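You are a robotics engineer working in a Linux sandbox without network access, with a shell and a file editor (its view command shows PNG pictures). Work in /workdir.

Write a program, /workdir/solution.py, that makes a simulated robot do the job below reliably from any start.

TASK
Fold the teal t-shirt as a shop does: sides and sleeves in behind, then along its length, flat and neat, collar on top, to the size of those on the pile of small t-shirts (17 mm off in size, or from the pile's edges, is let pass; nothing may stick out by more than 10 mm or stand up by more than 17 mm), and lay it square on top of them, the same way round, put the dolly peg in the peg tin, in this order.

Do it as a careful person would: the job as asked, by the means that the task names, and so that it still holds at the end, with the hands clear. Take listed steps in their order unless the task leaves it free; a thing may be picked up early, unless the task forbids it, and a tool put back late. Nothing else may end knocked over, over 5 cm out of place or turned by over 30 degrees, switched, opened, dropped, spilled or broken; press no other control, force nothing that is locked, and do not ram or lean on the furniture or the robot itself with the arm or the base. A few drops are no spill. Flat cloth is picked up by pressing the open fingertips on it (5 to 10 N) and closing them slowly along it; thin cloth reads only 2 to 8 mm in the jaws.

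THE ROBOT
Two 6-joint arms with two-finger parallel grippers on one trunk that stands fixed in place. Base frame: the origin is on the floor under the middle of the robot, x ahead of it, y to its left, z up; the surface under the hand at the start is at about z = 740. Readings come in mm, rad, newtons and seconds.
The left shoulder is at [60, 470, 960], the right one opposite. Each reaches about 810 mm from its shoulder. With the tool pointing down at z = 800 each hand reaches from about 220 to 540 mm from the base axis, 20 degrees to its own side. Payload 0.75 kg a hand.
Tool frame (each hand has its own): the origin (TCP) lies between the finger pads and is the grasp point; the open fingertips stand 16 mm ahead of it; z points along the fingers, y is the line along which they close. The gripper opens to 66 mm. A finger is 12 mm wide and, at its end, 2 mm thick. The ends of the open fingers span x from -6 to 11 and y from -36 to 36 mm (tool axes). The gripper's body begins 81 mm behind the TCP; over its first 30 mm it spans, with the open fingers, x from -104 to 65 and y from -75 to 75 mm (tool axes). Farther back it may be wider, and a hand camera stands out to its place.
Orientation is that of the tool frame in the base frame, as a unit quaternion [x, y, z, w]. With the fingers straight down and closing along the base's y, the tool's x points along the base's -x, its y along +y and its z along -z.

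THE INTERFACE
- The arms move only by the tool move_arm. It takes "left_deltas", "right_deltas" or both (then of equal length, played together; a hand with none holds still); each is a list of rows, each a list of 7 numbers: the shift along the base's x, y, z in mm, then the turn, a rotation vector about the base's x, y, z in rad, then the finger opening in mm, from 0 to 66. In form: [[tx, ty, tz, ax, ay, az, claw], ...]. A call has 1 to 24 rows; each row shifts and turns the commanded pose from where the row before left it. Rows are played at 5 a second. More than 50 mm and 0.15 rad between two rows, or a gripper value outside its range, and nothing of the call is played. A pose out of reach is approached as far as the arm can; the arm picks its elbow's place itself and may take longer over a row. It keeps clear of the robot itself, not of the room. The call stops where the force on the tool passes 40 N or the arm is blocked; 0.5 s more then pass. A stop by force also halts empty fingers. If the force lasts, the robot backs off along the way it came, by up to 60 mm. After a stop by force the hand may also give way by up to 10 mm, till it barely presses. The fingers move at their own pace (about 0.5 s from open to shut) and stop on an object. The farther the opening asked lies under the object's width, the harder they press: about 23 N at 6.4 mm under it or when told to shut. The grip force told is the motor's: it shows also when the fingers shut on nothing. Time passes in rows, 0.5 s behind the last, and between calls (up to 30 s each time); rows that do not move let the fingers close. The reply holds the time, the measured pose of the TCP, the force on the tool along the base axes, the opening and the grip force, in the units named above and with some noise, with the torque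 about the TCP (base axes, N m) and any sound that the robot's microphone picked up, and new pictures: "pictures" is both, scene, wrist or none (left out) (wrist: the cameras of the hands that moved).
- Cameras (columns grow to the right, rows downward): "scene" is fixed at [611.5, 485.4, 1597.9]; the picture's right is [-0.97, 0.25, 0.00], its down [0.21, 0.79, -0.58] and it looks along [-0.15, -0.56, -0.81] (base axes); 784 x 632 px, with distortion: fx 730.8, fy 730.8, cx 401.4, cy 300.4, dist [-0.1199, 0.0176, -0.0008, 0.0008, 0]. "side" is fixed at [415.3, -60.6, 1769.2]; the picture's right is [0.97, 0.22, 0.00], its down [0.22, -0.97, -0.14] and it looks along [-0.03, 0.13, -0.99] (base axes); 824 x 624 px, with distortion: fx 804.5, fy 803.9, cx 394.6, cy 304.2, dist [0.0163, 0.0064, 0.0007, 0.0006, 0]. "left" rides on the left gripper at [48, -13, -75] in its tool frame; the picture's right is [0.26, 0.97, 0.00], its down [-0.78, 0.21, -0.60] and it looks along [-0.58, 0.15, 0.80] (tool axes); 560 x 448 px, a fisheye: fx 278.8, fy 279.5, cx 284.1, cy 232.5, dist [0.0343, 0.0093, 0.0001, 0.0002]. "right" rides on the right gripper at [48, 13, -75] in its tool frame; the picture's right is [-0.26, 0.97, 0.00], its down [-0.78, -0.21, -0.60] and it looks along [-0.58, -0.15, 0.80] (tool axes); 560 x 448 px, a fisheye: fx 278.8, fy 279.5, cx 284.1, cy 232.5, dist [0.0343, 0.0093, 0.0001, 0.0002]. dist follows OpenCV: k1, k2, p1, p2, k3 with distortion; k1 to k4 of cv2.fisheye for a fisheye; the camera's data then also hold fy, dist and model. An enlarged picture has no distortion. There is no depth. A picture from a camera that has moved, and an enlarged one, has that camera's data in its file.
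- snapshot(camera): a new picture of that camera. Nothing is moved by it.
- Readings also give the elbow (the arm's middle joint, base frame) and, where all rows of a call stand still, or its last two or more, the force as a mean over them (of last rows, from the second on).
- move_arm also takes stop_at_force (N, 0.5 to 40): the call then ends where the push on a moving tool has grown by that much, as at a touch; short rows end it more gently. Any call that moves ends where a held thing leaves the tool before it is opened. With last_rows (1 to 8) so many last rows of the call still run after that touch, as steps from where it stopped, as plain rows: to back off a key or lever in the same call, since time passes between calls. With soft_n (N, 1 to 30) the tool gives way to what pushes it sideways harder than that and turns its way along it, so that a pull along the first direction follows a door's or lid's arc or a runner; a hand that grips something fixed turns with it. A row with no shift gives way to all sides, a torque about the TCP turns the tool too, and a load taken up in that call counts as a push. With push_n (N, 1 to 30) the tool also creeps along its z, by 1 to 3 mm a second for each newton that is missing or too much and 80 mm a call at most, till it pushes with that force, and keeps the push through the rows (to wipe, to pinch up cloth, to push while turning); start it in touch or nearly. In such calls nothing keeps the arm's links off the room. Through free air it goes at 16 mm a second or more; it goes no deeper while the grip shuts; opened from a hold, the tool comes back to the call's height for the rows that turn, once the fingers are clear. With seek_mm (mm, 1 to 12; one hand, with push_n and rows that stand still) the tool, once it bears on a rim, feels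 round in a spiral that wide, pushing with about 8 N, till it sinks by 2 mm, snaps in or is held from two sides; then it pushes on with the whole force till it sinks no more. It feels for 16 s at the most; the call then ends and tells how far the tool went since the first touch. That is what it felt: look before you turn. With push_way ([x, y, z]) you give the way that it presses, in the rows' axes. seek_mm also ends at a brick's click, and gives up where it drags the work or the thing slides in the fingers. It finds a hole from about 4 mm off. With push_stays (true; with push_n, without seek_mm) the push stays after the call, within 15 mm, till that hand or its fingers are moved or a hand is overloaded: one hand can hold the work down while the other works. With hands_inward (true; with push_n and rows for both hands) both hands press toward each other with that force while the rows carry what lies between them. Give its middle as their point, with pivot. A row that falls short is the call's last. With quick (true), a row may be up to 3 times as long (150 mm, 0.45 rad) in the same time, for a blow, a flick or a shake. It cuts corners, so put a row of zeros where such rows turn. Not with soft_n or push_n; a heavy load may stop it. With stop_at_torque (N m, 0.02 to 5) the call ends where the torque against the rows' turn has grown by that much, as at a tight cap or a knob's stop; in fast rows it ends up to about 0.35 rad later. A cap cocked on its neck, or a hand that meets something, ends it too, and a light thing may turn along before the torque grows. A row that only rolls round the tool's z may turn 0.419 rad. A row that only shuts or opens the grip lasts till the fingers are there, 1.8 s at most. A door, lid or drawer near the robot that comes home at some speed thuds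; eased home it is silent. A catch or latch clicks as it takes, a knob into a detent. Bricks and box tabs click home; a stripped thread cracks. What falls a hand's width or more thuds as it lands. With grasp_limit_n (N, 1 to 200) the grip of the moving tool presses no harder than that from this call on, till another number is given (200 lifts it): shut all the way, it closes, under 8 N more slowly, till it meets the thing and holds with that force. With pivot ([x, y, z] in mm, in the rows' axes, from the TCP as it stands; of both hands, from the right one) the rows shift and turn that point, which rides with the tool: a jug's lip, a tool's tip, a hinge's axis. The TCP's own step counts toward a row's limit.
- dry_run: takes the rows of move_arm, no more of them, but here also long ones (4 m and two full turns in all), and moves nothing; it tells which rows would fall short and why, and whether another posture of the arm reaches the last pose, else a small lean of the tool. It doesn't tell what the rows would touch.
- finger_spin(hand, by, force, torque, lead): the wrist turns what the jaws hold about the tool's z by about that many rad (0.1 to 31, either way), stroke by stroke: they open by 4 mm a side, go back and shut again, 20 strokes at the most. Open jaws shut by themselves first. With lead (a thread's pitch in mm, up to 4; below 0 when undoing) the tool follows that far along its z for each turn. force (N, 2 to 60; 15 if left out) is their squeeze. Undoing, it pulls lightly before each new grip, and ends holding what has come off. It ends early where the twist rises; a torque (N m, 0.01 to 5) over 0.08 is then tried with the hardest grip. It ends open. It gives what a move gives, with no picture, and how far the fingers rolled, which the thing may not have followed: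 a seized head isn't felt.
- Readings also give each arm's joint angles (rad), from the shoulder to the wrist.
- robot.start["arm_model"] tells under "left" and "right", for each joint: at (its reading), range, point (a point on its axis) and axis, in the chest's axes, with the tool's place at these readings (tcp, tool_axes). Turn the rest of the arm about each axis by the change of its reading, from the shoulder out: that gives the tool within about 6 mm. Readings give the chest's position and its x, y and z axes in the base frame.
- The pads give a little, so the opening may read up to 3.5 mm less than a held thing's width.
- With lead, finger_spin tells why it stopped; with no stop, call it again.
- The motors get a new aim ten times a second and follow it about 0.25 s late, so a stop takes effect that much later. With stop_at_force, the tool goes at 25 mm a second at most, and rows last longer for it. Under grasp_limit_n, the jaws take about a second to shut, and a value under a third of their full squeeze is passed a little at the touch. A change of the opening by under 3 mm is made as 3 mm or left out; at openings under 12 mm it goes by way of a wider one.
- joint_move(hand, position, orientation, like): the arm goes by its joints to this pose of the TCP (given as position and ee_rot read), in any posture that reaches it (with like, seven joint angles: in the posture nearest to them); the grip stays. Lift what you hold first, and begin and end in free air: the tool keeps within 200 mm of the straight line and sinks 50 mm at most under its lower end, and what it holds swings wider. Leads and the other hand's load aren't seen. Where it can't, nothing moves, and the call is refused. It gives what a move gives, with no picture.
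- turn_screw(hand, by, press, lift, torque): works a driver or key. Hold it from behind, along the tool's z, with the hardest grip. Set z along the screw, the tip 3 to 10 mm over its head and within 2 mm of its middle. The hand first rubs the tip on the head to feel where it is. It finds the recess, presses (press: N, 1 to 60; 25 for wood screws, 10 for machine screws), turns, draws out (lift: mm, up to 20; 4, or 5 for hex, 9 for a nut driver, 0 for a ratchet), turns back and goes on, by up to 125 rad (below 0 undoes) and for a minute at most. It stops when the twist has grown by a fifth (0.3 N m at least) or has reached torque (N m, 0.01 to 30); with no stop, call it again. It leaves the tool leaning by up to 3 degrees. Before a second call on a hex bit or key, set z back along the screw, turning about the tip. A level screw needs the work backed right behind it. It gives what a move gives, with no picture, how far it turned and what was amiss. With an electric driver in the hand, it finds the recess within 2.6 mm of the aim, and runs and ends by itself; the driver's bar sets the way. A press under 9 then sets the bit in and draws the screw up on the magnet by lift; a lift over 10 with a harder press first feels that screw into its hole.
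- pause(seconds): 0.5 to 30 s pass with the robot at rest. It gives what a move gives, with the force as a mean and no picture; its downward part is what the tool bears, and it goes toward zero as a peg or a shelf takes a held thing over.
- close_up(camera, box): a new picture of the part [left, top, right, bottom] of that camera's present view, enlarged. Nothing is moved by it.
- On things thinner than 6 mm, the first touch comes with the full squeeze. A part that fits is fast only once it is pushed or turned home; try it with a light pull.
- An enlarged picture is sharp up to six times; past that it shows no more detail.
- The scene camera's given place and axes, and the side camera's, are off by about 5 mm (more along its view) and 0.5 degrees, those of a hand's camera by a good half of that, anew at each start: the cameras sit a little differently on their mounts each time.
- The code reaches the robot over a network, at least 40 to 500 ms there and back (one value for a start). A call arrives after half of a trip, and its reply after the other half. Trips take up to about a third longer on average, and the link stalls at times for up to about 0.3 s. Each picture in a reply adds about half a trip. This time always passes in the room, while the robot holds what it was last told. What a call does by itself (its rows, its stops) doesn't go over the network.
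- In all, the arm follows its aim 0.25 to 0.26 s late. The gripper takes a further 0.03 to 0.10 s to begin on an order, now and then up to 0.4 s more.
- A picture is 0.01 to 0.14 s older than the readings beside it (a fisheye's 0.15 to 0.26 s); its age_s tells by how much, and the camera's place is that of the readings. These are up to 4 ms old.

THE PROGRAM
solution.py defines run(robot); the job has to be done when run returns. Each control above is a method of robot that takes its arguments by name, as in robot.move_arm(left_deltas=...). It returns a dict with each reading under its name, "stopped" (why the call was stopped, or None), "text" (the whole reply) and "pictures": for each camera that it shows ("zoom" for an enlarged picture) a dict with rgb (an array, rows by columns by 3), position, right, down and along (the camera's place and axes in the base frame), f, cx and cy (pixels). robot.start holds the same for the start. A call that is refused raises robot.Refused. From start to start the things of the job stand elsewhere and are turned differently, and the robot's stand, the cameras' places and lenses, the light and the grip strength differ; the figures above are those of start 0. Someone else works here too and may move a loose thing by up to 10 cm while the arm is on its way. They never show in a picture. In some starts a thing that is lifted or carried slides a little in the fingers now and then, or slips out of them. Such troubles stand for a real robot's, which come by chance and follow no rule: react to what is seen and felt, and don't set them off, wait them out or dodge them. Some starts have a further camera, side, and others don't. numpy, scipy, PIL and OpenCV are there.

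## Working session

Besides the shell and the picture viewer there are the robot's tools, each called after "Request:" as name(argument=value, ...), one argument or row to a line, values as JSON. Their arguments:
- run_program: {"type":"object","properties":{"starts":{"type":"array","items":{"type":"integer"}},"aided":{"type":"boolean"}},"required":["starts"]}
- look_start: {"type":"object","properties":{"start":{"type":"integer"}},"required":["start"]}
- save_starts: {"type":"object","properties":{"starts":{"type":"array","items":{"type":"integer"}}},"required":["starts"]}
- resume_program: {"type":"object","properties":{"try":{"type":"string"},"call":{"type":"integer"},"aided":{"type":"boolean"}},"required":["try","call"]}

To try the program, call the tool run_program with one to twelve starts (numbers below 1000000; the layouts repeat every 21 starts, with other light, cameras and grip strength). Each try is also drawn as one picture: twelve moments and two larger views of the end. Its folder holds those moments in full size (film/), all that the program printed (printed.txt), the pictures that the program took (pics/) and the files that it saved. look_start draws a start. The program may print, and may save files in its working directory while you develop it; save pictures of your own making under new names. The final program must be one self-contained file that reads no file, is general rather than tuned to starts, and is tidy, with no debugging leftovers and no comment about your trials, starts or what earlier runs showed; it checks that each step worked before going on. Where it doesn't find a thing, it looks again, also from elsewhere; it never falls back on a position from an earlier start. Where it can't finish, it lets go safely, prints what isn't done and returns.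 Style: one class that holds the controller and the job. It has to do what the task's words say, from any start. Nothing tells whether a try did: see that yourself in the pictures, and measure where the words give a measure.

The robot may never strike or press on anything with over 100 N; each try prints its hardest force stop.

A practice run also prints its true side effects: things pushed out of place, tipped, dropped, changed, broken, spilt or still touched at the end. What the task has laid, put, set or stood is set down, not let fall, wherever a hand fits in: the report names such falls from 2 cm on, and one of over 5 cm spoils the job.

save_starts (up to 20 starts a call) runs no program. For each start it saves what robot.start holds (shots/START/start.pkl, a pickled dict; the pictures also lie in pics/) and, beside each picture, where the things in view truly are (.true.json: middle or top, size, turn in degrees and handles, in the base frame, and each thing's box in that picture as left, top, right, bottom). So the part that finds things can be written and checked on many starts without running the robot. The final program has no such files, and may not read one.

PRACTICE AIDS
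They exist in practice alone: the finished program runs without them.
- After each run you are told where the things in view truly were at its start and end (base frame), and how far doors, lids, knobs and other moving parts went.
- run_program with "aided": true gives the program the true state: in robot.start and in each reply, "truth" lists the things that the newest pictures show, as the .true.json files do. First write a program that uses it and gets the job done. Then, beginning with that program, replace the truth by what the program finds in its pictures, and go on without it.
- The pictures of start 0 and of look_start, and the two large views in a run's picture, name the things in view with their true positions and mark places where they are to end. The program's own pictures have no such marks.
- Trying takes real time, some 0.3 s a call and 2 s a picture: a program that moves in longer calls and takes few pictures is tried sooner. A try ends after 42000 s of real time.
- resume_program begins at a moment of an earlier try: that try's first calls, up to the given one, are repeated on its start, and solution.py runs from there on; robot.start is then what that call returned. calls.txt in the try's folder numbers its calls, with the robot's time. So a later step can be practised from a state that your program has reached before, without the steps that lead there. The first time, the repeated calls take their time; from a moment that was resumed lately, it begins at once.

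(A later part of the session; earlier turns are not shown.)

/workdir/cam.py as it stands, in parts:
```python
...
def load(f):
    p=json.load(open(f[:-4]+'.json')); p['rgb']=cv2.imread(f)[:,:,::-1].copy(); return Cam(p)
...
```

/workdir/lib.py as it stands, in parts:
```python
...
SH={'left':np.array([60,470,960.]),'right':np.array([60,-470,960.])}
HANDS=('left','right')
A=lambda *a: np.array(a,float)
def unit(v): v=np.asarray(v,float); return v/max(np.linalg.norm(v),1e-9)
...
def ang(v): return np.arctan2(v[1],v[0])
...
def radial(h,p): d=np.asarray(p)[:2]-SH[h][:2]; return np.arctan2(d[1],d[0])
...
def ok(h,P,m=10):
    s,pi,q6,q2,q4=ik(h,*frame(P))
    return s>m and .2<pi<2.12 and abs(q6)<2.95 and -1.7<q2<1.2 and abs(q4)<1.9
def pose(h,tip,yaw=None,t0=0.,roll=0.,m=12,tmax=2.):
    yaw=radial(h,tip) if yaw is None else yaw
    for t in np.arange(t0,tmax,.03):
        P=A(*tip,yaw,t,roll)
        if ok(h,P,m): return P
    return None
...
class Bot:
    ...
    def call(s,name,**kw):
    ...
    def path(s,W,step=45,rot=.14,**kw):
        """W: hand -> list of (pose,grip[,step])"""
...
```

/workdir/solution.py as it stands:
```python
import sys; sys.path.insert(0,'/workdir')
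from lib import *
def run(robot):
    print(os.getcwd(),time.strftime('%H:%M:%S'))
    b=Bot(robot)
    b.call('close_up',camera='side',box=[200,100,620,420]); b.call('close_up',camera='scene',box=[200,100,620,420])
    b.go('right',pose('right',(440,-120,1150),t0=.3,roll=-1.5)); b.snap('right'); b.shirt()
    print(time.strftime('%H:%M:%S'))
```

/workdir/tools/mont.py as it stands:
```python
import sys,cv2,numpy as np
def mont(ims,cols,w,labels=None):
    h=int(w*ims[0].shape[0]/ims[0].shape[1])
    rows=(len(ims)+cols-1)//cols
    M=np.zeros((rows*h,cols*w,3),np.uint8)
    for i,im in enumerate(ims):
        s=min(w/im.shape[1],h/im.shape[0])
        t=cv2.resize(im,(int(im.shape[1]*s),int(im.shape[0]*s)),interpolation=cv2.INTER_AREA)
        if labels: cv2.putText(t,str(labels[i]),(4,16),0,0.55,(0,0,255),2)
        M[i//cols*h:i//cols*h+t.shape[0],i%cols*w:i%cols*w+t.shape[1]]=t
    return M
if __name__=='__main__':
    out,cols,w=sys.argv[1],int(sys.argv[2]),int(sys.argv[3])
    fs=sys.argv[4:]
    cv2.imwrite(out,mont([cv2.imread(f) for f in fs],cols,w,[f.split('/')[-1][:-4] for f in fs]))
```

```bash
cd /workdir; ls runs/009_start33 runs/010_start54; rm -f view/a.png; python tools/mont.py view/a.png 3 640 runs/009_start33/p00{1_zoom,2_zoom,4_right}.jpg runs/010_start54/p00{1_zoom,2_zoom,4_right}.jpg; ls view/a.png
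python - <<'E'
import pickle,glob,re,numpy as np
n=0
for f in sorted(glob.glob('runs/008_*/probe.pkl'))[:1]:
    for P,u,t in pickle.load(open(f,'rb'))[:6]: print(np.round(P['left'],1),np.round(P['right'],1),t[:330].replace('\n',' | '))
E
```

```text
runs/009_start33:
calls.txt
film
film.png
log.pkl
out.txt
p000_side.jpg
p001_zoom.jpg
p002_zoom.jpg
p004_right.jpg
pics
printed.txt
solution.py

runs/010_start54:
calls.txt
film
film.png
log.pkl
out.txt
p000_side.jpg
p001_zoom.jpg
p002_zoom.jpg
p004_right.jpg
pics
printed.txt
solution.py
view/a.png
[ 4.548e+02  1.697e+02  9.051e+02 -1.000e+00  7.000e-01  0.000e+00] [ 2.858e+02 -1.254e+02  9.051e+02  2.100e+00  3.000e-01  0.000e+00] every row is in reach
[ 5.088e+02  1.357e+02  9.189e+02 -1.200e+00  7.000e-01  0.000e+00] [ 3.626e+02 -1.713e+02  9.189e+02  2.000e-01  5.000e-01  0.000e+00] every row is in reach
[474.  161.7 957.4   0.    0.    0. ] [ 2.512e+02 -9.520e+01  9.574e+02  6.000e-01  1.000e-01  0.000e+00] every row is in reach
[ 2.356e+02  7.690e+01  8.399e+02 -1.300e+00  1.000e-01  0.000e+00] [ 5.540e+02 -4.250e+01  8.399e+02  1.300e+00  7.000e-01  0.000e+00] every row is in reach
[ 3.437e+02  1.202e+02  9.059e+02 -1.100e+00  6.000e-01  0.000e+00] [ 5.836e+02 -1.207e+02  9.059e+02  1.400e+00  7.000e-01  0.000e+00] every row is in reach
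[ 2.409e+02  1.551e+02  9.780e+02 -1.000e+00  2.000e-01  0.000e+00] [ 5.038e+02 -6.060e+01  9.780e+02  1.800e+00  7.000e-01  0.000e+00] every row is in reach
```

View /workdir/view/a.png

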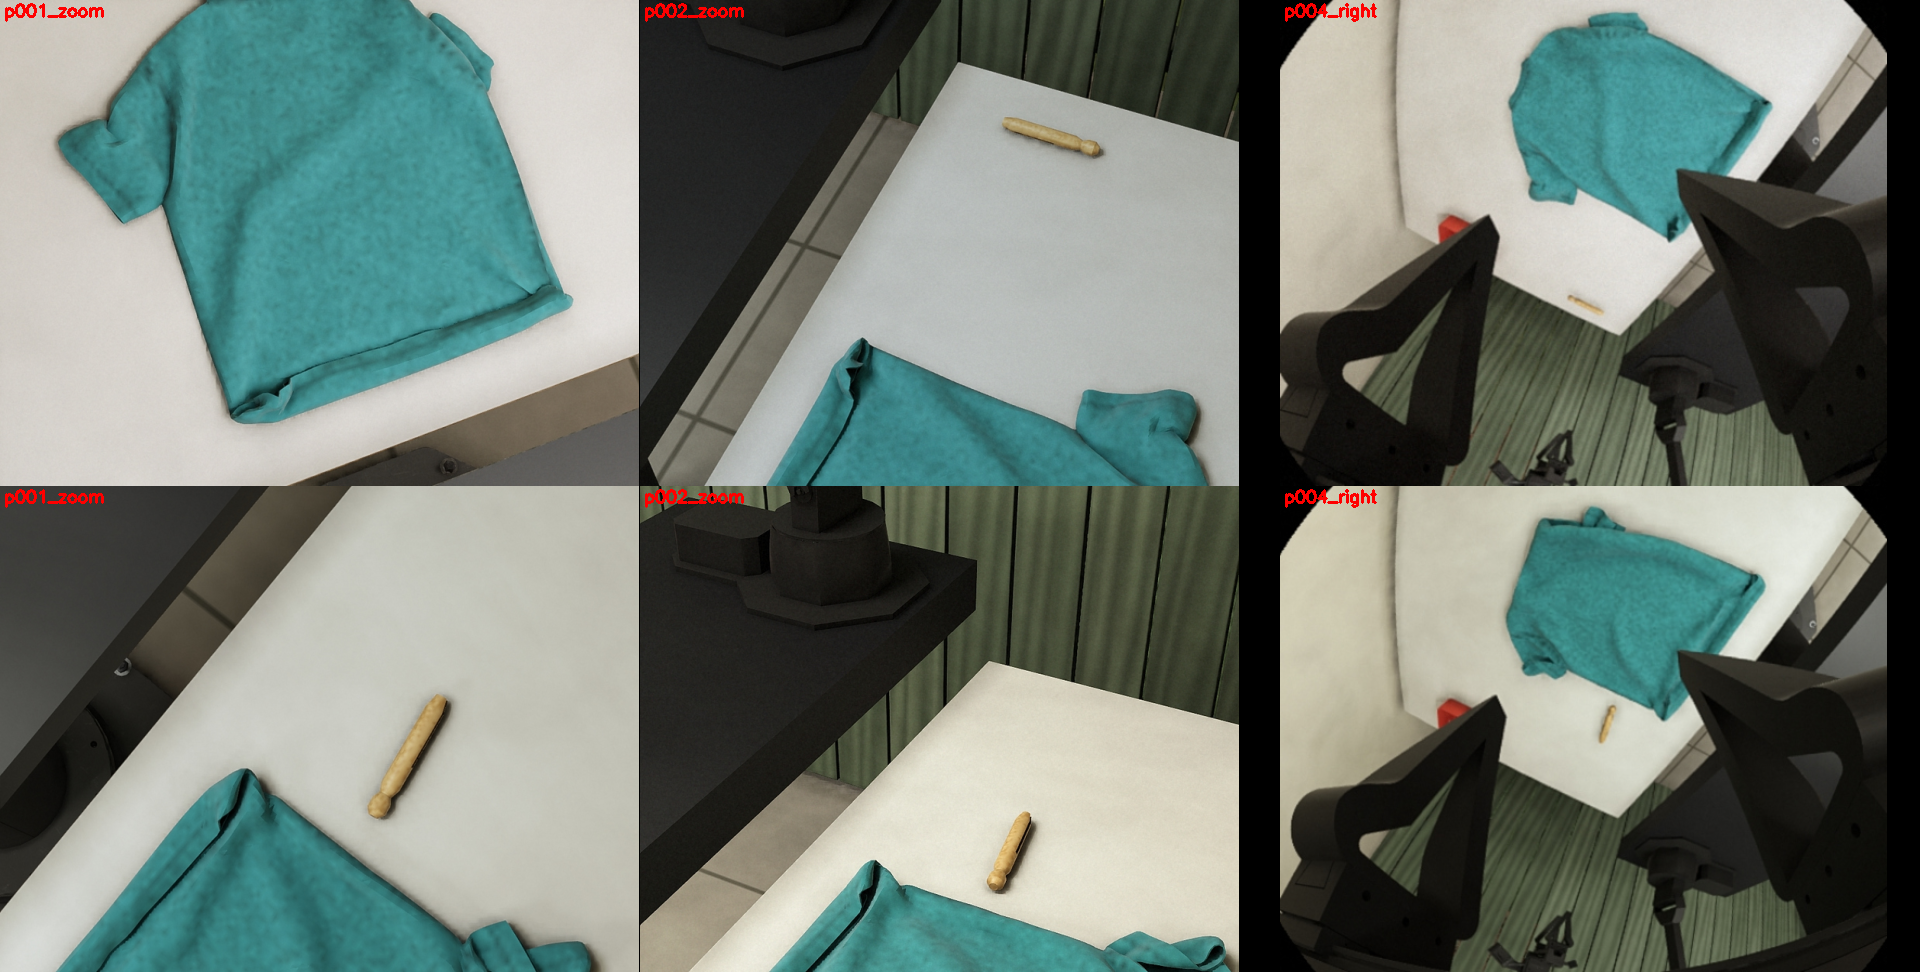

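```bash
cd /workdir; python - <<'E'
import pickle,glob,re,numpy as np,collections
np.set_printoptions(precision=1,suppress=True)
c=collections.Counter()
for f in sorted(glob.glob('runs/008_*/probe.pkl')):
    for P,u,t in pickle.load(open(f,'rb')):
        c[re.sub(r'[\d.]+','N',t)[:200]]+=1
for k,v in c.most_common(8): print(v,k)
E
grep -h -B1 "stopped\|force" runs/008_start{8,7}/out.txt | cut -c1-330 | head -20
```

```text
261 every row is in reach
32 left hand would fall short: row N (row N: the arm would meet the other arm; short by N mm and N rad; another posture of the arm reaches the last pose)
5 right hand would fall short: row N (row N: the arm would meet the other arm; short by N mm and N rad; another posture of the arm reaches the last pose)
1 right hand would fall short: row N, N (row N: the arm would meet the robot's body; short by N mm and N rad; another posture of the arm reaches the last pose)
1 right hand would fall short: row N, N, N, N, N (row N: the arm would meet the robot's body; short by N mm and N rad; another posture of the arm reaches the last pose)
   shirt [[572.0, -119.0, 741.0], [533.0, -65.0, 741.0], [508.0, -31.0, 745.0], [626.0, -182.0, 741.0]] [543.0, 0.0, 741.0] 0.24 813.0 {}
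every row is in reach {'stopped': None, 'every row is in reach': '', 'truth': [{'name': 'teal t-shirt', 'centre': [554.0, -115.0, 766.0], 'corners': [[498.0, -198.0, 771.0], [660.0, -197.0, 747.0], [578.0, -3.0, 748.0], [439.0, -89.0, 745.0]], 'top_z': 813.0, 'own_corners': [[572.0, -119.0, 741.0], [533.0, -65.0, 741.0], [508.0,
--
#45 t=122.1 real=5 l:[288.2   7.6 853.5] e=[  0.   46.6 109.5] F=[  7.3 -12.7   1.3] gap=40.0 r:[ 339.  -212.2  853.1] e=[ -4.1 -30.7 109.1] F=[ 9.4  5.2 -3.7] gap=40.0
     ['stopped in row 15 (left hand): the force on the tool passed its limit at 84 N (the readings are from after the stop) (hand on the other arm); the commanded pose is now the measured one']
--
#47 t=124.9 real=4 l:[297.2   4.8 800.4] e=[-63.3  36.6  44.5] F=[  6.2 -13.9  -3.3] gap=0.0 r:[ 349.  -214.1  813.3] e=[ 22.7 -31.7  57.3] F=[ 2.6  0.7 -4.8] gap=0.0
     ['stopped in row 3 (left hand): the force on the tool passed its limit at 40 N (the readings are from after the stop) (hand on the other arm); the commanded pose is now the measured one']
--
   shirt [[540.0, -90.0, 741.0], [495.0, -42.0, 741.0], [465.0, -12.0, 745.0], [602.0, -145.0, 741.0]] [496.0, 24.0, 741.0] 0.24 813.0 {}
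every row is in reach {'stopped': None, 'every row is in reach': '', 'truth': [{'name': 'teal t-shirt', 'centre': [522.0, -88.0, 766.0], 'corners': [[478.0, -179.0, 771.0], [638.0, -155.0, 747.0], [530.0, 26.0, 748.0], [405.0, -78.0, 745.0]], 'top_z': 813.0, 'own_corners': [[540.0, -90.0, 741.0], [495.0, -42.0, 741.0], [465.0, -
--
#21 t=77.0 real=39 l:[ 406.6   78.5 1186. ] e=[-137.4  -53.3  373.9] F=[ -8.    0.4 -10.7] gap=3.5 r:[ 427.7 -124.8 1175.3] e=[-124.7   62.1  354.2] F=[-4.8 -3.1 -4.2] gap=3.9
     ['stopped in row 3 (right hand): the force on the tool passed its limit at 40 N (the readings are from after the stop); the commanded pose is now the measured one']
--
#28 t=94.9 real=6 l:[364.    2.7 821.7] e=[ 3.6 22.5 77.8] F=[ 10.1 -13.5  -1.6] gap=40.2 r:[ 447.5 -109.   828. ] e=[  6.2 -23.5  84. ] F=[-0.5 -1.3 -4.7] gap=39.8
     ['stopped in row 16 (left hand): the force on the tool passed its limit at 70 N (the readings are from after the stop) (hand on the other arm); the commanded pose is now the measured one']
--
#35 t=108.8 real=5 l:[373.5  89.  863.4] e=[ -3.8  42.3 119.4] F=[ 8.2 -8.3 -0.5] gap=40.2 r:[ 404.  -128.1  853. ] e=[-15.6 -34.6 109. ] F=[ 8.9  7.4 -0.4] gap=39.8
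     ['left hand out of reach, approached as far as the arm can: row 14 (row 14: the arm would meet the other arm; short by 26.0 mm and 0.087 rad)', 'right hand out of reach, approached as far as the arm can: row 14 (row 14: the arm would meet the other arm; short by 28.0 mm and 0.105 rad)', 'stopped in row 15 (left hand): the f
```

```bash
cd /workdir; cat tools/cal3.py; sed -n 1,60p runs/006_start2/solution.py; python tools/cal3.py 2>&1 | tail -40
```

```text
import sys; sys.path.insert(0,'/workdir')
from cam import *
import copy
from scipy.optimize import least_squares
np.set_printoptions(precision=1,suppress=True,linewidth=220)
def cen(uv):
    M=cv2.moments(cv2.convexHull(uv.astype(np.float32))); return np.array([M['m10'],M['m01']])/max(M['m00'],1e-6)
D=pickle.load(open('view/cal_obs.pkl','rb'))
J=[0,1,3,4,5,6]
def axes(am,q):
    R=np.eye(3); t=np.zeros(3); out=[]
    for j in J:
        a=np.array(am['axis'][j]); p=np.array(am['point'][j]); out.append((R@a,R@p+t+[0,0,960]))
        Rj=Rot.from_rotvec(a*(q[j]-am['at'][j])).as_matrix(); t=R@(p-Rj@p)+t; R=R@Rj
    return out
for run,(am,obs) in D.items():
  for h in('left','right'):
    O=[r for r in obs if r['name']==h and r['o']]
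    for r in O:
        r['ax']=axes(am[h],r['e'][h+'_joint angles']); r['tcp']=np.array(r['e'][h+'_position']); r['Rt']=Rot.from_quat(r['e'][h+'_ee_rot']).as_matrix()
        r['P']={n:r['cam'].p+r['cam'].ray(cen(r['cam'].proj(P)))*np.linalg.norm(P.mean(0)-r['cam'].p) for n,(P,u) in r['o'].items()}
    def pose(r,x,mode):
        w=sum(a*d for (a,p),d in zip(r['ax'],x[:6])); c=copy.copy(r['cam'])
        v=sum(np.cross(a,r['tcp']-p)*d for (a,p),d in zip(r['ax'],x[:6]))
        if mode=='tcp': v=v*0
        v=v+x[9:12]*500
        Rw=Rot.from_rotvec(w).as_matrix(); c.p=r['tcp']+v+Rw@(c.p-r['tcp']); c.R=Rw@c.R@Rot.from_rotvec(x[6:9]).as_matrix(); return c,v
    for mode in('joint','tcp'):
        def res(x):
            e=[]
            for r in O:
                c,_=pose(r,x,mode)
                for n,(P,u) in r['o'].items(): e+=list(c.proj(r['P'][n])-u)
            return np.r_[e,x[:6]/.06,x[6:9]/.006,x[9:12]*500/(.5 if mode=='joint' else 5)]
        s=least_squares(res,np.zeros(12),loss='soft_l1',f_scale=2); e=res(s.x)[:-12]
        print(run[9:],h,mode,len(e)//2,'rms %.1f med %.1f'%(np.sqrt((e**2).mean()),np.median(abs(e))),np.degrees(s.x[:9]),'tcp err',pose(O[-1],s.x,mode)[1])
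import sys; sys.path.insert(0,'/workdir')
from lib import *
PARK={'left':A(300,500,1080),'right':A(300,-600,1120)}
def run(robot):
    b=Bot(robot)
    b.path({h:[(PARK[h],easy(h,PARK[h]),66)] for h in SH}); b.snap('scene','side')
    peg=np.array(b.truth['dolly peg']['centre']); tin=np.array(b.truth['peg tin']['centre'])
    for h,sg in (('left',1),('right',-1)):
        L=[((300,150,1120),None,0,0),((380,100,1180),None,.25,1.5*sg),((380,100,1180),None,.25,2.9*sg),((420,60,1280),None,.7,1.5*sg),((420,60,1280),None,.7,-1.5*sg),((380,100,1180),None,.25,-1.5*sg),((330,200,950),None,0,0),((380,30,900),None,.5,0)]
        if h=='right': L=[((300,560,1120),None,0,0),((330,380,1120),None,0,-1.2)]+L
        for p,yaw,tilt,roll in L:
            p=A(p[0],p[1]*sg,p[2]); R=toolR(radial(h,p) if yaw is None else yaw,tilt,roll)
            if not ok(h,p,R,0): say('skip',p,ik(h,p,R)); continue
            b.go(h,p,R); b.snap(h)
        for q,z,ro in ((peg,850,0),(peg,800,0),(tin,880,0)):
            p=A(q[0],q[1],z); R=easy(h,p)
            if R[2,2]<-.7 and ok(h,p,R): b.path({h:[(b.cmd[h][0]*A(1,1,0)+A(0,0,900),None,None),(p*A(1,1,0)+A(0,0,900),R,None),(p,R,None)]}); b.snap(h,'side')
        b.path({h:[(b.cmd[h][0]*A(1,1,0)+A(0,0,950),None,None),(PARK[h],easy(h,PARK[h]),None)]})
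start11 left joint 10 rms 2.1 med 1.0 [-1.1 -1.2  0.6  5.1  0.5  3.5 -0.3  0.2  0.1] tcp err [-6.8  0.9  6.9]
start11 left tcp 10 rms 2.1 med 0.7 [-1.7  0.   0.   5.6  0.6  2.9 -0.2  0.2  0.1] tcp err [-4.  -2.6  5.6]
start11 right joint 12 rms 1.4 med 0.5 [-1.3 -0.9  0.6  3.9 -0.8 -2.9  0.2  0.2  0.1] tcp err [-1.4  0.4  5.3]
start11 right tcp 12 rms 1.1 med 0.4 [-3.9  0.4  0.4  4.2 -2.7 -4.7  0.3  0.2  0. ] tcp err [-9.1 -1.8  2.9]
start12 left joint 10 rms 0.5 med 0.4 [ 0.7 -0.9  0.5 -0.3 -0.2 -0.4 -0.2  0.2  0.1] tcp err [-4.9 -2.9  5.8]
start12 left tcp 10 rms 0.5 med 0.5 [ 1.1 -0.2 -0.2  0.7  0.4  0.4 -0.2  0.2  0.1] tcp err [2.7 0.2 5.2]
start12 right joint 8 rms 0.7 med 0.5 [ 0.9  1.2 -2.1 -2.9  3.2  2.9  0.   0.   0. ] tcp err [-2.3 -2.8 -5.8]
start12 right tcp 8 rms 0.7 med 0.3 [ 0.5  0.9  0.9 -2.7  0.4  2.8 -0.   0.1  0.1] tcp err [-3.8 -6.  -2.4]
start13 left joint 10 rms 0.5 med 0.2 [ 0.4  1.1  0.8 -2.  -0.6 -0.3 -0.2  0.   0. ] tcp err [  5.4  -3.1 -14.1]
start13 left tcp 10 rms 0.6 med 0.4 [ 1.1  0.6  0.6 -2.7 -0.8 -0.1 -0.   0.1  0.1] tcp err [ 0.  -0.9 -5. ]
start13 right joint 6 rms 0.4 med 0.3 [-1.2  0.2 -1.7  2.2  2.4 -2.3 -0.2  0.1  0.1] tcp err [ 5.1 -5.5  4.7]
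start13 right tcp 6 rms 0.3 med 0.3 [-3.3  0.4  0.4  3.   1.  -4.  -0.1  0.2  0.1] tcp err [ 1.2 -0.1 -0.5]
start14 left joint 8 rms 1.0 med 0.6 [ 0.7 -1.8  3.  -0.2 -0.5 -0.8 -0.2 -0.   0. ] tcp err [-7.7 -0.5  0.8]
start14 left tcp 8 rms 1.2 med 0.7 [-0.4  1.1  1.1  0.7 -0.5 -1.3 -0.1  0.2  0.2] tcp err [-0.8 -0.7  1.3]
start14 right joint 9 rms 1.0 med 0.7 [ 0.3 -0.6 -0.2  3.2 -0.3  0.   0.2 -0.1 -0.1] tcp err [-9.9  7.1  6.6]
start14 right tcp 9 rms 1.0 med 0.8 [ 1.3 -0.4 -0.4  4.4 -0.7  1.2  0.3 -0.1 -0. ] tcp err [-4.8 -0.1  1.6]
start2 left joint 10 rms 3.4 med 0.7 [ 0.3  0.   2.2 -1.1 -1.5  1.7 -0.7  0.4  0.2] tcp err [  2.3  -3.7 -11.2]
start2 left tcp 10 rms 3.5 med 0.7 [ 1.3  0.1  0.1 -2.1  0.5  2.  -0.5  0.4  0.2] tcp err [-1.7 -4.9 -6. ]
start2 right joint 12 rms 1.6 med 0.7 [-0.5  0.2 -1.2  2.2  1.4  3.  -0.1  0.3  0.3] tcp err [-2.   2.   4.1]
start2 right tcp 12 rms 1.5 med 0.4 [-1.   0.2  0.2  2.7  0.3  2.8 -0.2  0.4  0.3] tcp err [ 0.5  3.1 -1.7]
start3 left joint 12 rms 0.8 med 0.2 [ 0.1  0.4 -0.4 -1.3 -1.8  0.9 -0.3 -0.  -0. ] tcp err [ 6.  -3.1  2.6]
start3 left tcp 12 rms 0.9 med 0.3 [-0.3 -0.8 -0.8 -1.7 -0.4  0.7 -0.3 -0.1 -0. ] tcp err [ 3.  -4.3  0.6]
start3 right joint 14 rms 1.1 med 0.5 [ 1.4  1.4 -0.2 -1.  -3.6  1.4 -1.   0.3  0.2] tcp err [-3.  20.  -7.7]
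start3 right tcp 14 rms 1.3 med 0.7 [-1.3  0.6  0.6 -1.7 -4.6  0.2 -0.7 -0.   0. ] tcp err [-8.  20.1 -7.8]
start4 left joint 15 rms 0.6 med 0.5 [ 0.1  1.7 -1.5 -1.6  1.4  2.5 -0.2 -0.  -0. ] tcp err [  4.8   1.  -11.1]
start4 left tcp 15 rms 0.6 med 0.4 [ 0.3  0.8  0.8 -2.   0.5  2.6 -0.1 -0.1 -0.1] tcp err [ 5.9 -3.5 -6.5]
start4 right joint 6 rms 0.3 med 0.2 [ 1.3  2.3 -0.1 -2.9 -1.1  2.5 -0.5  0.2  0.1] tcp err [  6.1  10.3 -18. ]
start4 right tcp 6 rms 0.6 med 0.4 [ 1.7  0.4  0.4 -3.3 -0.7  3.7 -0.2  0.4  0.2] tcp err [-1.3 -0.6 -5.9]
start5 left joint 15 rms 2.0 med 0.4 [ 1.   0.9 -1.7 -2.9  0.2 -0.7  0.4  0.1  0.2] tcp err [ 0.5 -2.5  0.8]
start5 left tcp 15 rms 1.4 med 0.6 [ 0.7  1.7  1.7 -4.5 -1.2 -0.8  0.4  0.3  0.2] tcp err [  7.1 -22.7   1.7]
start5 right joint 10 rms 1.5 med 0.9 [ 0.1 -0.5  1.3 -0.2 -0.9 -0.7  0.   0.2  0.1] tcp err [ 0.4  0.3 -1.2]
start5 right tcp 10 rms 1.4 med 1.2 [-0.6  0.6  0.6 -0.2 -1.9 -1.4  0.1  0.1  0.1] tcp err [-3.3 -2.7 -3.6]
start8 left joint 11 rms 0.7 med 0.5 [-0.6  0.8 -0.4  2.   0.9  1.9 -0.2  0.6  0.3] tcp err [-0.2 -0.2 -8.4]
start8 left tcp 11 rms 0.6 med 0.4 [-0.7  0.7  0.7  2.2  0.3  1.8 -0.1  0.6  0.3] tcp err [ 2.1 -2.5 -3.4]
start8 right joint 13 rms 0.5 med 0.3 [ 0.1  1.5 -1.2 -0.4  1.4 -2.7 -0.6  0.6  0.2] tcp err [ 1.   1.1 -9.4]
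start8 right tcp 13 rms 0.5 med 0.3 [ 0.1  0.9  0.9 -0.   0.2 -2.6 -0.6  0.7  0.3] tcp err [ 3.7 -0.7 -3.1]
start9 left joint 10 rms 0.7 med 0.3 [ 2.2 -1.8  1.1 -2.9 -0.7 -0.1 -0.3  0.2  0.2] tcp err [-13.   -5.1  14.5]
start9 left tcp 10 rms 0.7 med 0.3 [-0.5  0.1  0.1 -1.7 -0.3 -0.2 -0.5  0.2  0.2] tcp err [ 5.  -5.   1.1]
start9 right joint 10 rms 0.6 med 0.4 [ 0.  -0.5  0.4 -0.4 -0.9 -1.   0.2 -0.1 -0.1] tcp err [ 1.1 -0.2  4. ]
start9 right tcp 10 rms 0.5 med 0.2 [-0.6  0.1  0.1 -0.7 -1.4 -1.3  0.1 -0.1 -0.1] tcp err [-4.1  0.3  1.2]
```

```bash
cd /workdir; cat > tools/fric.py <<'E'
import sys; sys.path.insert(0,'/workdir')
from lib import *
import glob
np.set_printoptions(precision=2,suppress=True,linewidth=200)
L1,L2,L3=305.9,300.,199.7
def fk(h,q):
    R=Rot.from_rotvec([0,0,q[0]]).as_matrix(); Ry=lambda a:Rot.from_rotvec([0,a,0]).as_matrix(); Rx=lambda a:Rot.from_rotvec([a,0,0]).as_matrix()
    R=R@Ry(q[1]); e=SH[h]+R[:,0]*L1; R=R@Ry(q[2]); w=e+R[:,0]*L2; R=R@Rx(q[3])@Ry(q[4])@Rx(q[5])
    return w+R[:,0]*L3,R@np.array([[0,0,1],[0,1,0],[-1,0,0]])
def ikq(h,p,R):
    w=p-L3*R[:,2]-SH[h]; d=min(np.linalg.norm(w),L1+L2-.01); el=np.arctan2(w[2],np.hypot(*w[:2]))
    a=np.arccos((L1*L1+d*d-L2*L2)/(2*L1*d)); q=[ang(w),-el-a,np.pi-np.arccos((L1*L1+L2*L2-d*d)/(2*L1*L2))]
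    M=(Rot.from_rotvec([0,0,q[0]])*Rot.from_rotvec([0,q[1]+q[2],0])).as_matrix().T@R@np.array([[0,0,1],[0,1,0],[-1,0,0]]).T
    return np.r_[q,Rot.from_matrix(M).as_euler('XYX')]
if __name__=='__main__':
  import matplotlib; matplotlib.use('Agg'); import matplotlib.pyplot as plt
E
python - <<'E'
import sys; sys.path.insert(0,'/workdir/tools'); sys.path.insert(0,'/workdir')
from fric import *
log=pickle.load(open('runs/008_start33/log.pkl','rb'))
for e in log[:14:3]:
  if 'left_position' in e:
    for h in SH:
        p=np.array(e[h+'_position']);R=Rot.from_quat(e[h+'_ee_rot']).as_matrix(); q=ikq(h,p,R); print(q,np.array(e[h+'_joint angles']),fk(h,q)[0]-p)
print(log[0]['arm_model']['left'])
rows=[]
for f in sorted(glob.glob('runs/008_*/log.pkl')):
    log=pickle.load(open(f,'rb')); out={j:[] for j in range(6)}
    for e in log:
        if e['call'][0]!='move_arm' or e['stopped'] or 'out of reach' in e['text'] or 'push_n' in e['call'][1]: continue
        for h in SH:
            D=e['call'][1].get(h+'_deltas')
            if not D: continue
            p,R=e['cmd'][h]
            if p[2]<790 or e[h+'_finger_gap']<15: continue
            Q=[ikq(h,p,R)]
            for d in D[::-1][:3]:
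                p=p-d[:3]; R=Rot.from_rotvec(d[3:6]).as_matrix().T@R; Q.append(ikq(h,p,R))
            qr=ikq(h,np.array(e[h+'_position']),Rot.from_quat(e[h+'_ee_rot']).as_matrix())
            for j in range(6):
                if abs(Q[0][j]-Q[-1][j])>.04 and np.sign(Q[0][j]-Q[1][j])==np.sign(Q[0][j]-Q[-1][j]): out[j].append((h=='left',np.sign(Q[0][j]-Q[-1][j]),np.degrees(Q[0][j]-qr[j])))
    s=f[9:16]
    for j in range(6):
        a=np.array(out[j]).reshape(-1,3); s+=' |'
        for sg in(1,-1):
            v=a[a[:,1]==sg,2]; s+=' %5.2f~%.2f'%(np.median(v),v.std()) if len(v) else '     -     '
    print(s)
E
```

```text
[-0.54 -1.28  1.35  0.    1.51 -0.54] [ 0.54  0.1   0.    1.55 -0.    1.51  0.54] [-0.  0.  0.]
[ 1.09 -0.84  0.6   0.    1.82  1.09] [1.09 0.54 0.   0.8  0.   1.82 1.09] [0. 0. 0.]
[ 0.02 -1.38  2.02 -0.01  0.96  0.03] [-0.02 -0.01  0.    2.21  0.01  0.96 -0.03] [0. 0. 0.]
[-0.02 -1.74  1.61  0.02  1.71 -0.02] [-0.02 -0.36  0.    1.81  0.02  1.71 -0.02] [0. 0. 0.]
[ 0.01 -1.75  1.62 -0.01  1.7   0.  ] [-0.01 -0.37  0.    1.82  0.01  1.7  -0.  ] [0. 0. 0.]
[-0.02 -1.74  1.61  0.02  1.71 -0.02] [-0.02 -0.36  0.    1.81  0.02  1.72 -0.02] [0. 0. 0.]
[-0.9  -0.79  1.75 -0.78  0.13  0.91] [ 0.9   0.59  0.    1.94  0.78  0.13 -0.91] [0. 0. 0.]
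[ 0.87 -0.37  0.85 -0.59  1.03  1.64] [ 0.87  1.01  0.    1.05 -0.59  1.03  1.64] [ 0.  0. -0.]
[-0.95 -0.87  1.71 -0.02  0.74  0.13] [ 0.95  0.5   0.    1.91  0.02  0.74 -0.13] [-0.  0.  0.]
[ 1.01 -0.79  1.57 -0.02  0.81  1.51] [ 1.01  0.58  0.    1.76 -0.01  0.81  1.51] [ 0. -0.  0.]
{'at': [0.53739, 0.09913, 0.0, 1.54776, -0.0014, 1.50674, 0.53494], 'range': [[-3.05433, 3.05433], [-1.81514, 1.22173], [0.0, 0.0], [0.03491, 3.10669], [-3.05433, 3.05433], [-1.8326, 2.19911], [-3.05433, 3.05433]], 'point': [[60.0, 470.0, -48.0], [60.0, 470.0, 0.0], [60.0, 470.0, 0.0], [136.4, 424.5, 292.6], [307.7, 322.4, 277.4], [393.4, 271.3, 269.8], [392.4, 272.1, 165.1]], 'axis': [[0.0, 0.0, -1.0], [0.512, 0.859, 0.0], [0.0, 0.0, 0.0], [0.512, 0.859, 0.0], [-0.8565, 0.5105, 0.076], [0.5121, 0.859, 0.0013], [0.0096, -0.0073, 0.9999]], 'slides': [False, False, False, False, False, False, False], 'tcp': [391.5, 272.8, 70.1], 'tool_axes': [[-1.0, 0.0017, 0.0089], [0.0018, 1.0, 0.0073], [-0.0088, 0.0073, -0.9999]]}
start0/ | -0.58~0.64  0.65~0.33 | -1.05~0.00 -0.94~0.79 |  0.99~0.38  0.06~1.64 | -0.24~0.00 -1.02~0.00 | -0.55~0.98 -0.69~0.00 | -0.30~0.70 -0.05~0.65
start12 |  0.46~0.88  0.40~1.51 |  0.98~0.00 -0.96~0.44 |  1.19~0.61 -0.05~1.56 |  0.00~0.00  0.00~0.00 | -0.29~0.86 -0.82~0.54 |  0.28~0.57  0.23~0.49
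start21 | -0.18~0.85 -0.08~1.02 | -3.89~0.00 -0.91~0.53 |  2.07~0.00  0.16~1.96 |     -          -      | -0.65~1.16     -      | -0.07~1.05 -0.19~0.40
start27 |  0.18~0.71 -0.53~0.32 |  1.32~0.00 -1.79~0.74 |  1.23~0.00 -1.08~0.78 |  1.97~0.00     -      |  0.61~0.62     -      | -0.26~0.13 -0.46~0.67
start28 |  0.61~0.62 -0.47~1.49 | -4.20~0.00 -1.48~1.12 |  0.96~0.09 -0.01~2.08 | -0.02~0.02  0.58~0.12 |  0.11~1.29     -      |  0.11~0.70 -0.45~0.94
start33 |  0.28~1.15  1.03~1.28 | -4.40~0.00 -1.11~0.83 |  1.26~0.00 -0.27~2.30 |     -          -      | -0.27~1.50     -      |  0.35~0.98  0.96~0.60
start48 |  0.12~3.47 -0.52~6.00 |  1.87~0.00 -1.83~1.97 |  1.20~0.00 -1.03~1.20 |  1.79~0.00     -      |  0.42~0.97     -      | -0.36~4.11 -0.59~0.37
start49 |  0.61~0.63 -0.23~0.69 | -0.48~0.00 -1.17~0.78 |  0.88~0.00 -0.77~0.66 |     -       0.30~0.00 |  0.24~1.05     -      |  0.26~1.64 -0.28~0.51
start54 |  0.83~0.78 -0.16~1.41 | -10.33~0.00 -1.52~1.07 |  1.13~0.00  0.68~4.63 |  0.14~0.00     -      | -0.21~2.63     -      |  0.43~0.55  0.06~0.51
start6/ |  0.33~0.74 -0.71~1.01 |  0.42~0.00 -1.86~0.80 |  1.53~0.00 -0.86~1.30 |  0.74~0.56 -0.07~0.00 |  0.54~0.70     -      |  0.22~1.05 -0.70~0.56
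start7/ |  0.75~2.81 -0.66~3.96 | -0.45~0.98 -1.16~1.73 |  0.98~0.26 -0.53~1.51 | -0.23~0.00  2.04~0.00 | -0.20~1.17     -      | -0.17~2.37 -0.85~0.74
start8/ | -0.69~1.08  0.04~1.43 | -3.47~0.00 -1.08~0.59 |  1.03~0.46  0.06~1.94 |     -       0.90~0.00 | -0.53~1.17     -      | -0.40~0.98  0.08~0.68
```

```bash
cd /workdir; cat > solution.py <<'E'
import sys; sys.path.insert(0,'/workdir'); sys.path.insert(0,'/workdir/tools')
from lib import *
SG={'left':1,'right':-1}
def run(robot):
    b=Bot(robot); rng=np.random.default_rng(b.start)
    b.path({h:[(pose(h,(300,SG[h]*470,1080)),66)] for h in HANDS})
    for i in range(14):
        W={}
        for h in HANDS:
            while True:
                p=A(rng.uniform(300,720),SG[h]*rng.uniform(170,500),rng.uniform(880,960))
                P=pose(h,p,radial(h,p)+rng.uniform(-.7,.7),rng.uniform(0,.7),tmax=.85,m=25)
                if P is not None: break
            W[h]=[(P,None)]
        b.path(W)
        if i%4==0: b.call('pause',seconds=1)
        for k in range(4):
            s=rng.choice([3,6,12,30]); W={}
            for h in HANDS:
                d=unit(rng.normal(size=3))*s; P=b.P[h]+A(*d,0,0,0)
                W[h]=[(P if ok(h,P) and P[2]>860 else b.P[h],None)]
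            b.path(W)
E
```

```text
(no output)
```

Request:
run_program(
  starts=[0,1,2,3,4,5],
  aided=true,
)

```text
start 0: the program ran to its end; ended at 90 s after 75 calls; force stops 0; side effects: none; picture: runs/011_start0/film.png
truly, at the start (base frame, mm): teal t-shirt middle [537.0, -149.0, 766.0], its own corners (two of the hem, then the upper outer ends) [[555.0, -156.0, 741.0], [524.0, -97.0, 741.0], [503.0, -60.0, 745.0], [600.0, -225.0, 741.0]], the middle of its top edge [542.0, -34.0, 741.0], 24% lying open; dolly peg middle [365.0, -16.0, 747.0], turned -144.0 degrees; peg tin top [659.0, 114.0, 744.0], turned -96.0 degrees; peg tin middle [659.0, 114.0, 765.0], turned -96.0 degrees
truly, at the end (base frame, mm): teal t-shirt middle [537.0, -149.0, 766.0], its own corners (two of the hem, then the upper outer ends) [[555.0, -156.0, 741.0], [524.0, -97.0, 741.0], [503.0, -60.0, 745.0], [600.0, -225.0, 741.0]], the middle of its top edge [542.0, -34.0, 741.0], 24% lying open; dolly peg middle [365.0, -16.0, 747.0], turned -144.0 degrees; peg tin top [659.0, 114.0, 744.0], turned -96.0 degrees; peg tin middle [659.0, 114.0, 765.0], turned -96.0 degrees; folded orange t-shirt middle [521.0, -539.0, 792.0], turned -58.0 degrees; folded grey t-shirt middle [529.0, -539.0, 771.0], turned -57.0 degrees; folded yellow t-shirt middle [522.0, -538.0, 750.0], turned -60.0 degrees

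start 1: the program ran to its end; ended at 83 s after 75 calls; force stops 0; side effects: none; picture: runs/011_start1/film.png
truly, at the start (base frame, mm): teal t-shirt middle [397.0, -360.0, 766.0], its own corners (two of the hem, then the upper outer ends) [[414.0, -366.0, 741.0], [379.0, -309.0, 741.0], [357.0, -274.0, 745.0], [464.0, -432.0, 741.0]], the middle of its top edge [394.0, -245.0, 741.0], 24% lying open; dolly peg middle [321.0, -199.0, 747.0], turned -173.0 degrees; peg tin top [542.0, -46.0, 744.0], turned -109.0 degrees; peg tin middle [542.0, -46.0, 765.0], turned -109.0 degrees; folded orange t-shirt middle [374.0, -682.0, 792.0], turned -95.0 degrees; folded grey t-shirt middle [385.0, -688.0, 771.0], turned -94.0 degrees; folded yellow t-shirt middle [379.0, -684.0, 750.0], turned -96.0 degrees
truly, at the end (base frame, mm): teal t-shirt middle [397.0, -360.0, 766.0], its own corners (two of the hem, then the upper outer ends) [[414.0, -366.0, 741.0], [379.0, -309.0, 741.0], [357.0, -274.0, 745.0], [464.0, -432.0, 741.0]], the middle of its top edge [394.0, -245.0, 741.0], 24% lying open; dolly peg middle [321.0, -199.0, 747.0], turned -173.0 degrees; peg tin top [542.0, -46.0, 744.0], turned -109.0 degrees; peg tin middle [542.0, -46.0, 765.0], turned -109.0 degrees

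start 2: the program ran to its end; ended at 82 s after 75 calls; force stops 0; side effects: none; picture: runs/011_start2/film.png
truly, at the start (base frame, mm): teal t-shirt middle [391.0, -325.0, 766.0], its own corners (two of the hem, then the upper outer ends) [[408.0, -332.0, 741.0], [376.0, -274.0, 741.0], [355.0, -237.0, 745.0], [455.0, -401.0, 741.0]], the middle of its top edge [393.0, -210.0, 741.0], 24% lying open; dolly peg middle [284.0, 20.0, 747.0], turned 141.0 degrees; peg tin top [471.0, -41.0, 744.0], turned -91.0 degrees; peg tin middle [471.0, -41.0, 765.0], turned -91.0 degrees; folded orange t-shirt middle [381.0, -717.0, 792.0], turned -117.0 degrees; folded grey t-shirt middle [387.0, -719.0, 771.0], turned -116.0 degrees; folded yellow t-shirt middle [384.0, -712.0, 750.0], turned -118.0 degrees
truly, at the end (base frame, mm): teal t-shirt middle [391.0, -325.0, 766.0], its own corners (two of the hem, then the upper outer ends) [[408.0, -332.0, 741.0], [376.0, -274.0, 741.0], [355.0, -237.0, 745.0], [455.0, -401.0, 741.0]], the middle of its top edge [393.0, -210.0, 741.0], 24% lying open; dolly peg middle [284.0, 20.0, 747.0], turned 141.0 degrees; peg tin top [471.0, -41.0, 744.0], turned -91.0 degrees; peg tin middle [471.0, -41.0, 765.0], turned -91.0 degrees

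start 3: the program ran to its end; ended at 90 s after 75 calls; force stops 0; side effects: none; picture: runs/011_start3/film.png
truly, at the start (base frame, mm): teal t-shirt middle [487.0, -306.0, 766.0], its own corners (two of the hem, then the upper outer ends) [[503.0, -316.0, 741.0], [483.0, -252.0, 741.0], [469.0, -212.0, 745.0], [536.0, -392.0, 741.0]], the middle of its top edge [512.0, -193.0, 741.0], 24% lying open; dolly peg middle [481.0, -50.0, 747.0], turned -76.0 degrees; peg tin top [475.0, 106.0, 744.0], turned 43.0 degrees; peg tin middle [475.0, 106.0, 765.0], turned 43.0 degrees
truly, at the end (base frame, mm): teal t-shirt middle [487.0, -306.0, 766.0], its own corners (two of the hem, then the upper outer ends) [[503.0, -316.0, 741.0], [483.0, -252.0, 741.0], [469.0, -212.0, 745.0], [536.0, -392.0, 741.0]], the middle of its top edge [512.0, -193.0, 741.0], 24% lying open; dolly peg middle [481.0, -50.0, 747.0], turned -76.0 degrees; peg tin top [475.0, 106.0, 744.0], turned 43.0 degrees; folded orange t-shirt middle [544.0, -649.0, 792.0], turned -59.0 degrees; folded grey t-shirt middle [553.0, -649.0, 771.0], turned -58.0 degrees; folded yellow t-shirt middle [545.0, -648.0, 750.0], turned -60.0 degrees; peg tin middle [475.0, 106.0, 765.0], turned 43.0 degrees

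start 4: the program ran to its end; ended at 95 s after 75 calls; force stops 0; side effects: none; picture: runs/011_start4/film.png
truly, at the start (base frame, mm): teal t-shirt middle [440.0, -165.0, 766.0], its own corners (two of the hem, then the upper outer ends) [[458.0, -172.0, 741.0], [425.0, -114.0, 741.0], [403.0, -78.0, 745.0], [504.0, -240.0, 741.0]], the middle of its top edge [442.0, -51.0, 741.0], 24% lying open; dolly peg middle [240.0, 81.0, 747.0], turned -20.0 degrees; peg tin top [403.0, 161.0, 744.0], turned -61.0 degrees; peg tin middle [403.0, 161.0, 765.0], turned -61.0 degrees
truly, at the end (base frame, mm): teal t-shirt middle [440.0, -165.0, 766.0], its own corners (two of the hem, then the upper outer ends) [[458.0, -172.0, 741.0], [425.0, -114.0, 741.0], [403.0, -78.0, 745.0], [504.0, -240.0, 741.0]], the middle of its top edge [442.0, -51.0, 741.0], 24% lying open; dolly peg middle [240.0, 81.0, 747.0], turned -20.0 degrees; peg tin top [403.0, 161.0, 744.0], turned -61.0 degrees; folded orange t-shirt middle [462.0, -579.0, 792.0], turned -68.0 degrees; folded grey t-shirt middle [472.0, -580.0, 771.0], turned -67.0 degrees; folded yellow t-shirt middle [465.0, -576.0, 750.0], turned -69.0 degrees; peg tin middle [403.0, 161.0, 765.0], turned -61.0 degrees

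start 5: the program ran to its end; ended at 82 s after 75 calls; force stops 0; side effects: none; picture: runs/011_start5/film.png
truly, at the start (base frame, mm): teal t-shirt middle [335.0, -171.0, 766.0], its own corners (two of the hem, then the upper outer ends) [[350.0, -182.0, 741.0], [334.0, -117.0, 741.0], [324.0, -76.0, 745.0], [377.0, -260.0, 741.0]], the middle of its top edge [368.0, -60.0, 741.0], 24% lying open; dolly peg middle [325.0, 33.0, 747.0], turned 161.0 degrees; peg tin top [470.0, 115.0, 744.0], turned -88.0 degrees; peg tin middle [470.0, 115.0, 765.0], turned -88.0 degrees
truly, at the end (base frame, mm): teal t-shirt middle [335.0, -171.0, 766.0], its own corners (two of the hem, then the upper outer ends) [[350.0, -182.0, 741.0], [334.0, -117.0, 741.0], [324.0, -76.0, 745.0], [377.0, -260.0, 741.0]], the middle of its top edge [368.0, -60.0, 741.0], 24% lying open; dolly peg middle [325.0, 33.0, 747.0], turned 161.0 degrees; peg tin top [470.0, 115.0, 744.0], turned -88.0 degrees; peg tin middle [470.0, 115.0, 765.0], turned -88.0 degrees
```

```bash
cd /workdir; cat > tools/fric2.py <<'E'
import sys; sys.path.insert(0,'/workdir/tools'); sys.path.insert(0,'/workdir')
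from fric import *
import glob
from scipy.optimize import least_squares
im=np.full((6*230,6*300,3),255,np.uint8)
for ri,f in enumerate(sorted(glob.glob('runs/011_*/log.pkl'))):
    log=pickle.load(open(f,'rb'))
    for h in SH:
        prev=None; D=[]
        for e in log[1:]:
            qc=ikq(h,*e['cmd'][h]); qr=ikq(h,np.array(e[h+'_position']),Rot.from_quat(e[h+'_ee_rot']).as_matrix())
            if prev is not None: D.append((qc,qr,prev[0],prev[1],e['call'][0]=='pause'))
            prev=(qc,qr)
        s=f[9:15]+h[0]
        for j in range(6):
            x=np.degrees([d[0][j]-d[3][j] for d in D]); y=np.degrees([d[0][j]-d[1][j] for d in D])
            r=least_squares(lambda p:np.clip(x,p[0]-p[1],p[0]+p[1])-y,[0,.5],loss='soft_l1',f_scale=.1); s+=' | %5.2f %4.2f ~%.2f'%(*r.x,np.std(r.fun))
            for a,c,d in zip(x,y,D):
                a=np.sign(a)*min(abs(a),4+np.log(max(abs(a),4)/4)); cv2.circle(im,(int(j*300+150+a*20),int(ri*230+115-c*40)),4 if d[4] else 2,(255,0,0) if h=='left' else (0,0,255),1 if d[4] else -1)
            cv2.line(im,(j*300,ri*230+115),(j*300+290,ri*230+115),(0,0,0))
        print(s)
cv2.imwrite('view/a.png',im)
E
rm -f view/a.png; python tools/fric2.py
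```

```text
start0l | -0.46 0.25 ~0.23 | -0.26 0.90 ~0.64 |  0.38 0.57 ~0.57 |  1.36 0.80 ~0.55 | -1.35 0.47 ~0.79 | -1.16 0.97 ~0.67
start0r |  0.42 0.28 ~0.27 | -0.23 1.31 ~0.51 | -0.38 0.62 ~0.90 | -1.27 0.55 ~0.58 | -0.43 0.48 ~0.95 |  1.13 0.66 ~0.77
start1l | -0.59 0.21 ~0.26 |  0.46 0.87 ~0.64 |  0.62 0.60 ~0.69 |  1.51 0.73 ~1.76 | -1.46 1.31 ~1.08 | -0.98 0.71 ~2.12
start1r |  0.05 0.22 ~0.13 | -0.91 1.29 ~0.40 | -0.54 0.68 ~0.44 | -0.14 0.40 ~0.34 |  0.36 0.37 ~0.31 |  0.04 0.24 ~0.34
start2l | -0.62 0.26 ~0.34 |  0.19 0.99 ~0.70 |  0.60 0.81 ~0.54 |  1.07 0.48 ~0.85 | -2.24 1.09 ~1.02 | -1.12 0.99 ~0.91
start2r |  0.13 0.18 ~0.16 | -0.58 1.20 ~0.36 | -0.52 0.62 ~0.34 | -0.44 0.36 ~0.45 |  0.03 0.41 ~0.39 |  0.21 0.30 ~0.38
start3l | -0.57 0.31 ~0.23 |  0.09 1.05 ~0.54 | -0.04 0.65 ~0.60 |  2.18 1.36 ~1.40 | -0.95 0.60 ~0.75 | -2.32 1.79 ~1.58
start3r |  0.43 0.26 ~0.24 |  0.01 1.01 ~0.43 | -0.52 0.58 ~0.69 | -1.04 0.51 ~0.69 | -0.43 0.89 ~0.85 |  0.97 0.34 ~0.71
start4l | -0.47 0.16 ~0.19 | -0.30 1.40 ~0.52 | -0.42 0.69 ~0.53 |  1.78 0.54 ~0.34 | -0.53 0.72 ~0.62 | -1.60 0.63 ~0.58
start4r |  0.61 0.41 ~0.27 |  0.04 1.07 ~0.39 | -1.07 1.09 ~0.49 | -1.11 0.47 ~0.73 |  0.06 1.21 ~0.88 |  1.12 0.38 ~0.95
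start5l | -0.49 0.23 ~0.30 |  0.01 1.13 ~0.58 |  0.00 0.73 ~0.68 |  0.87 0.83 ~0.61 | -0.33 0.83 ~0.93 | -0.93 0.58 ~0.60
start5r |  0.16 0.32 ~0.18 | -0.16 0.96 ~0.39 | -0.68 0.60 ~0.53 | -0.55 0.41 ~0.49 | -0.11 0.51 ~0.48 |  0.49 0.31 ~0.49
```

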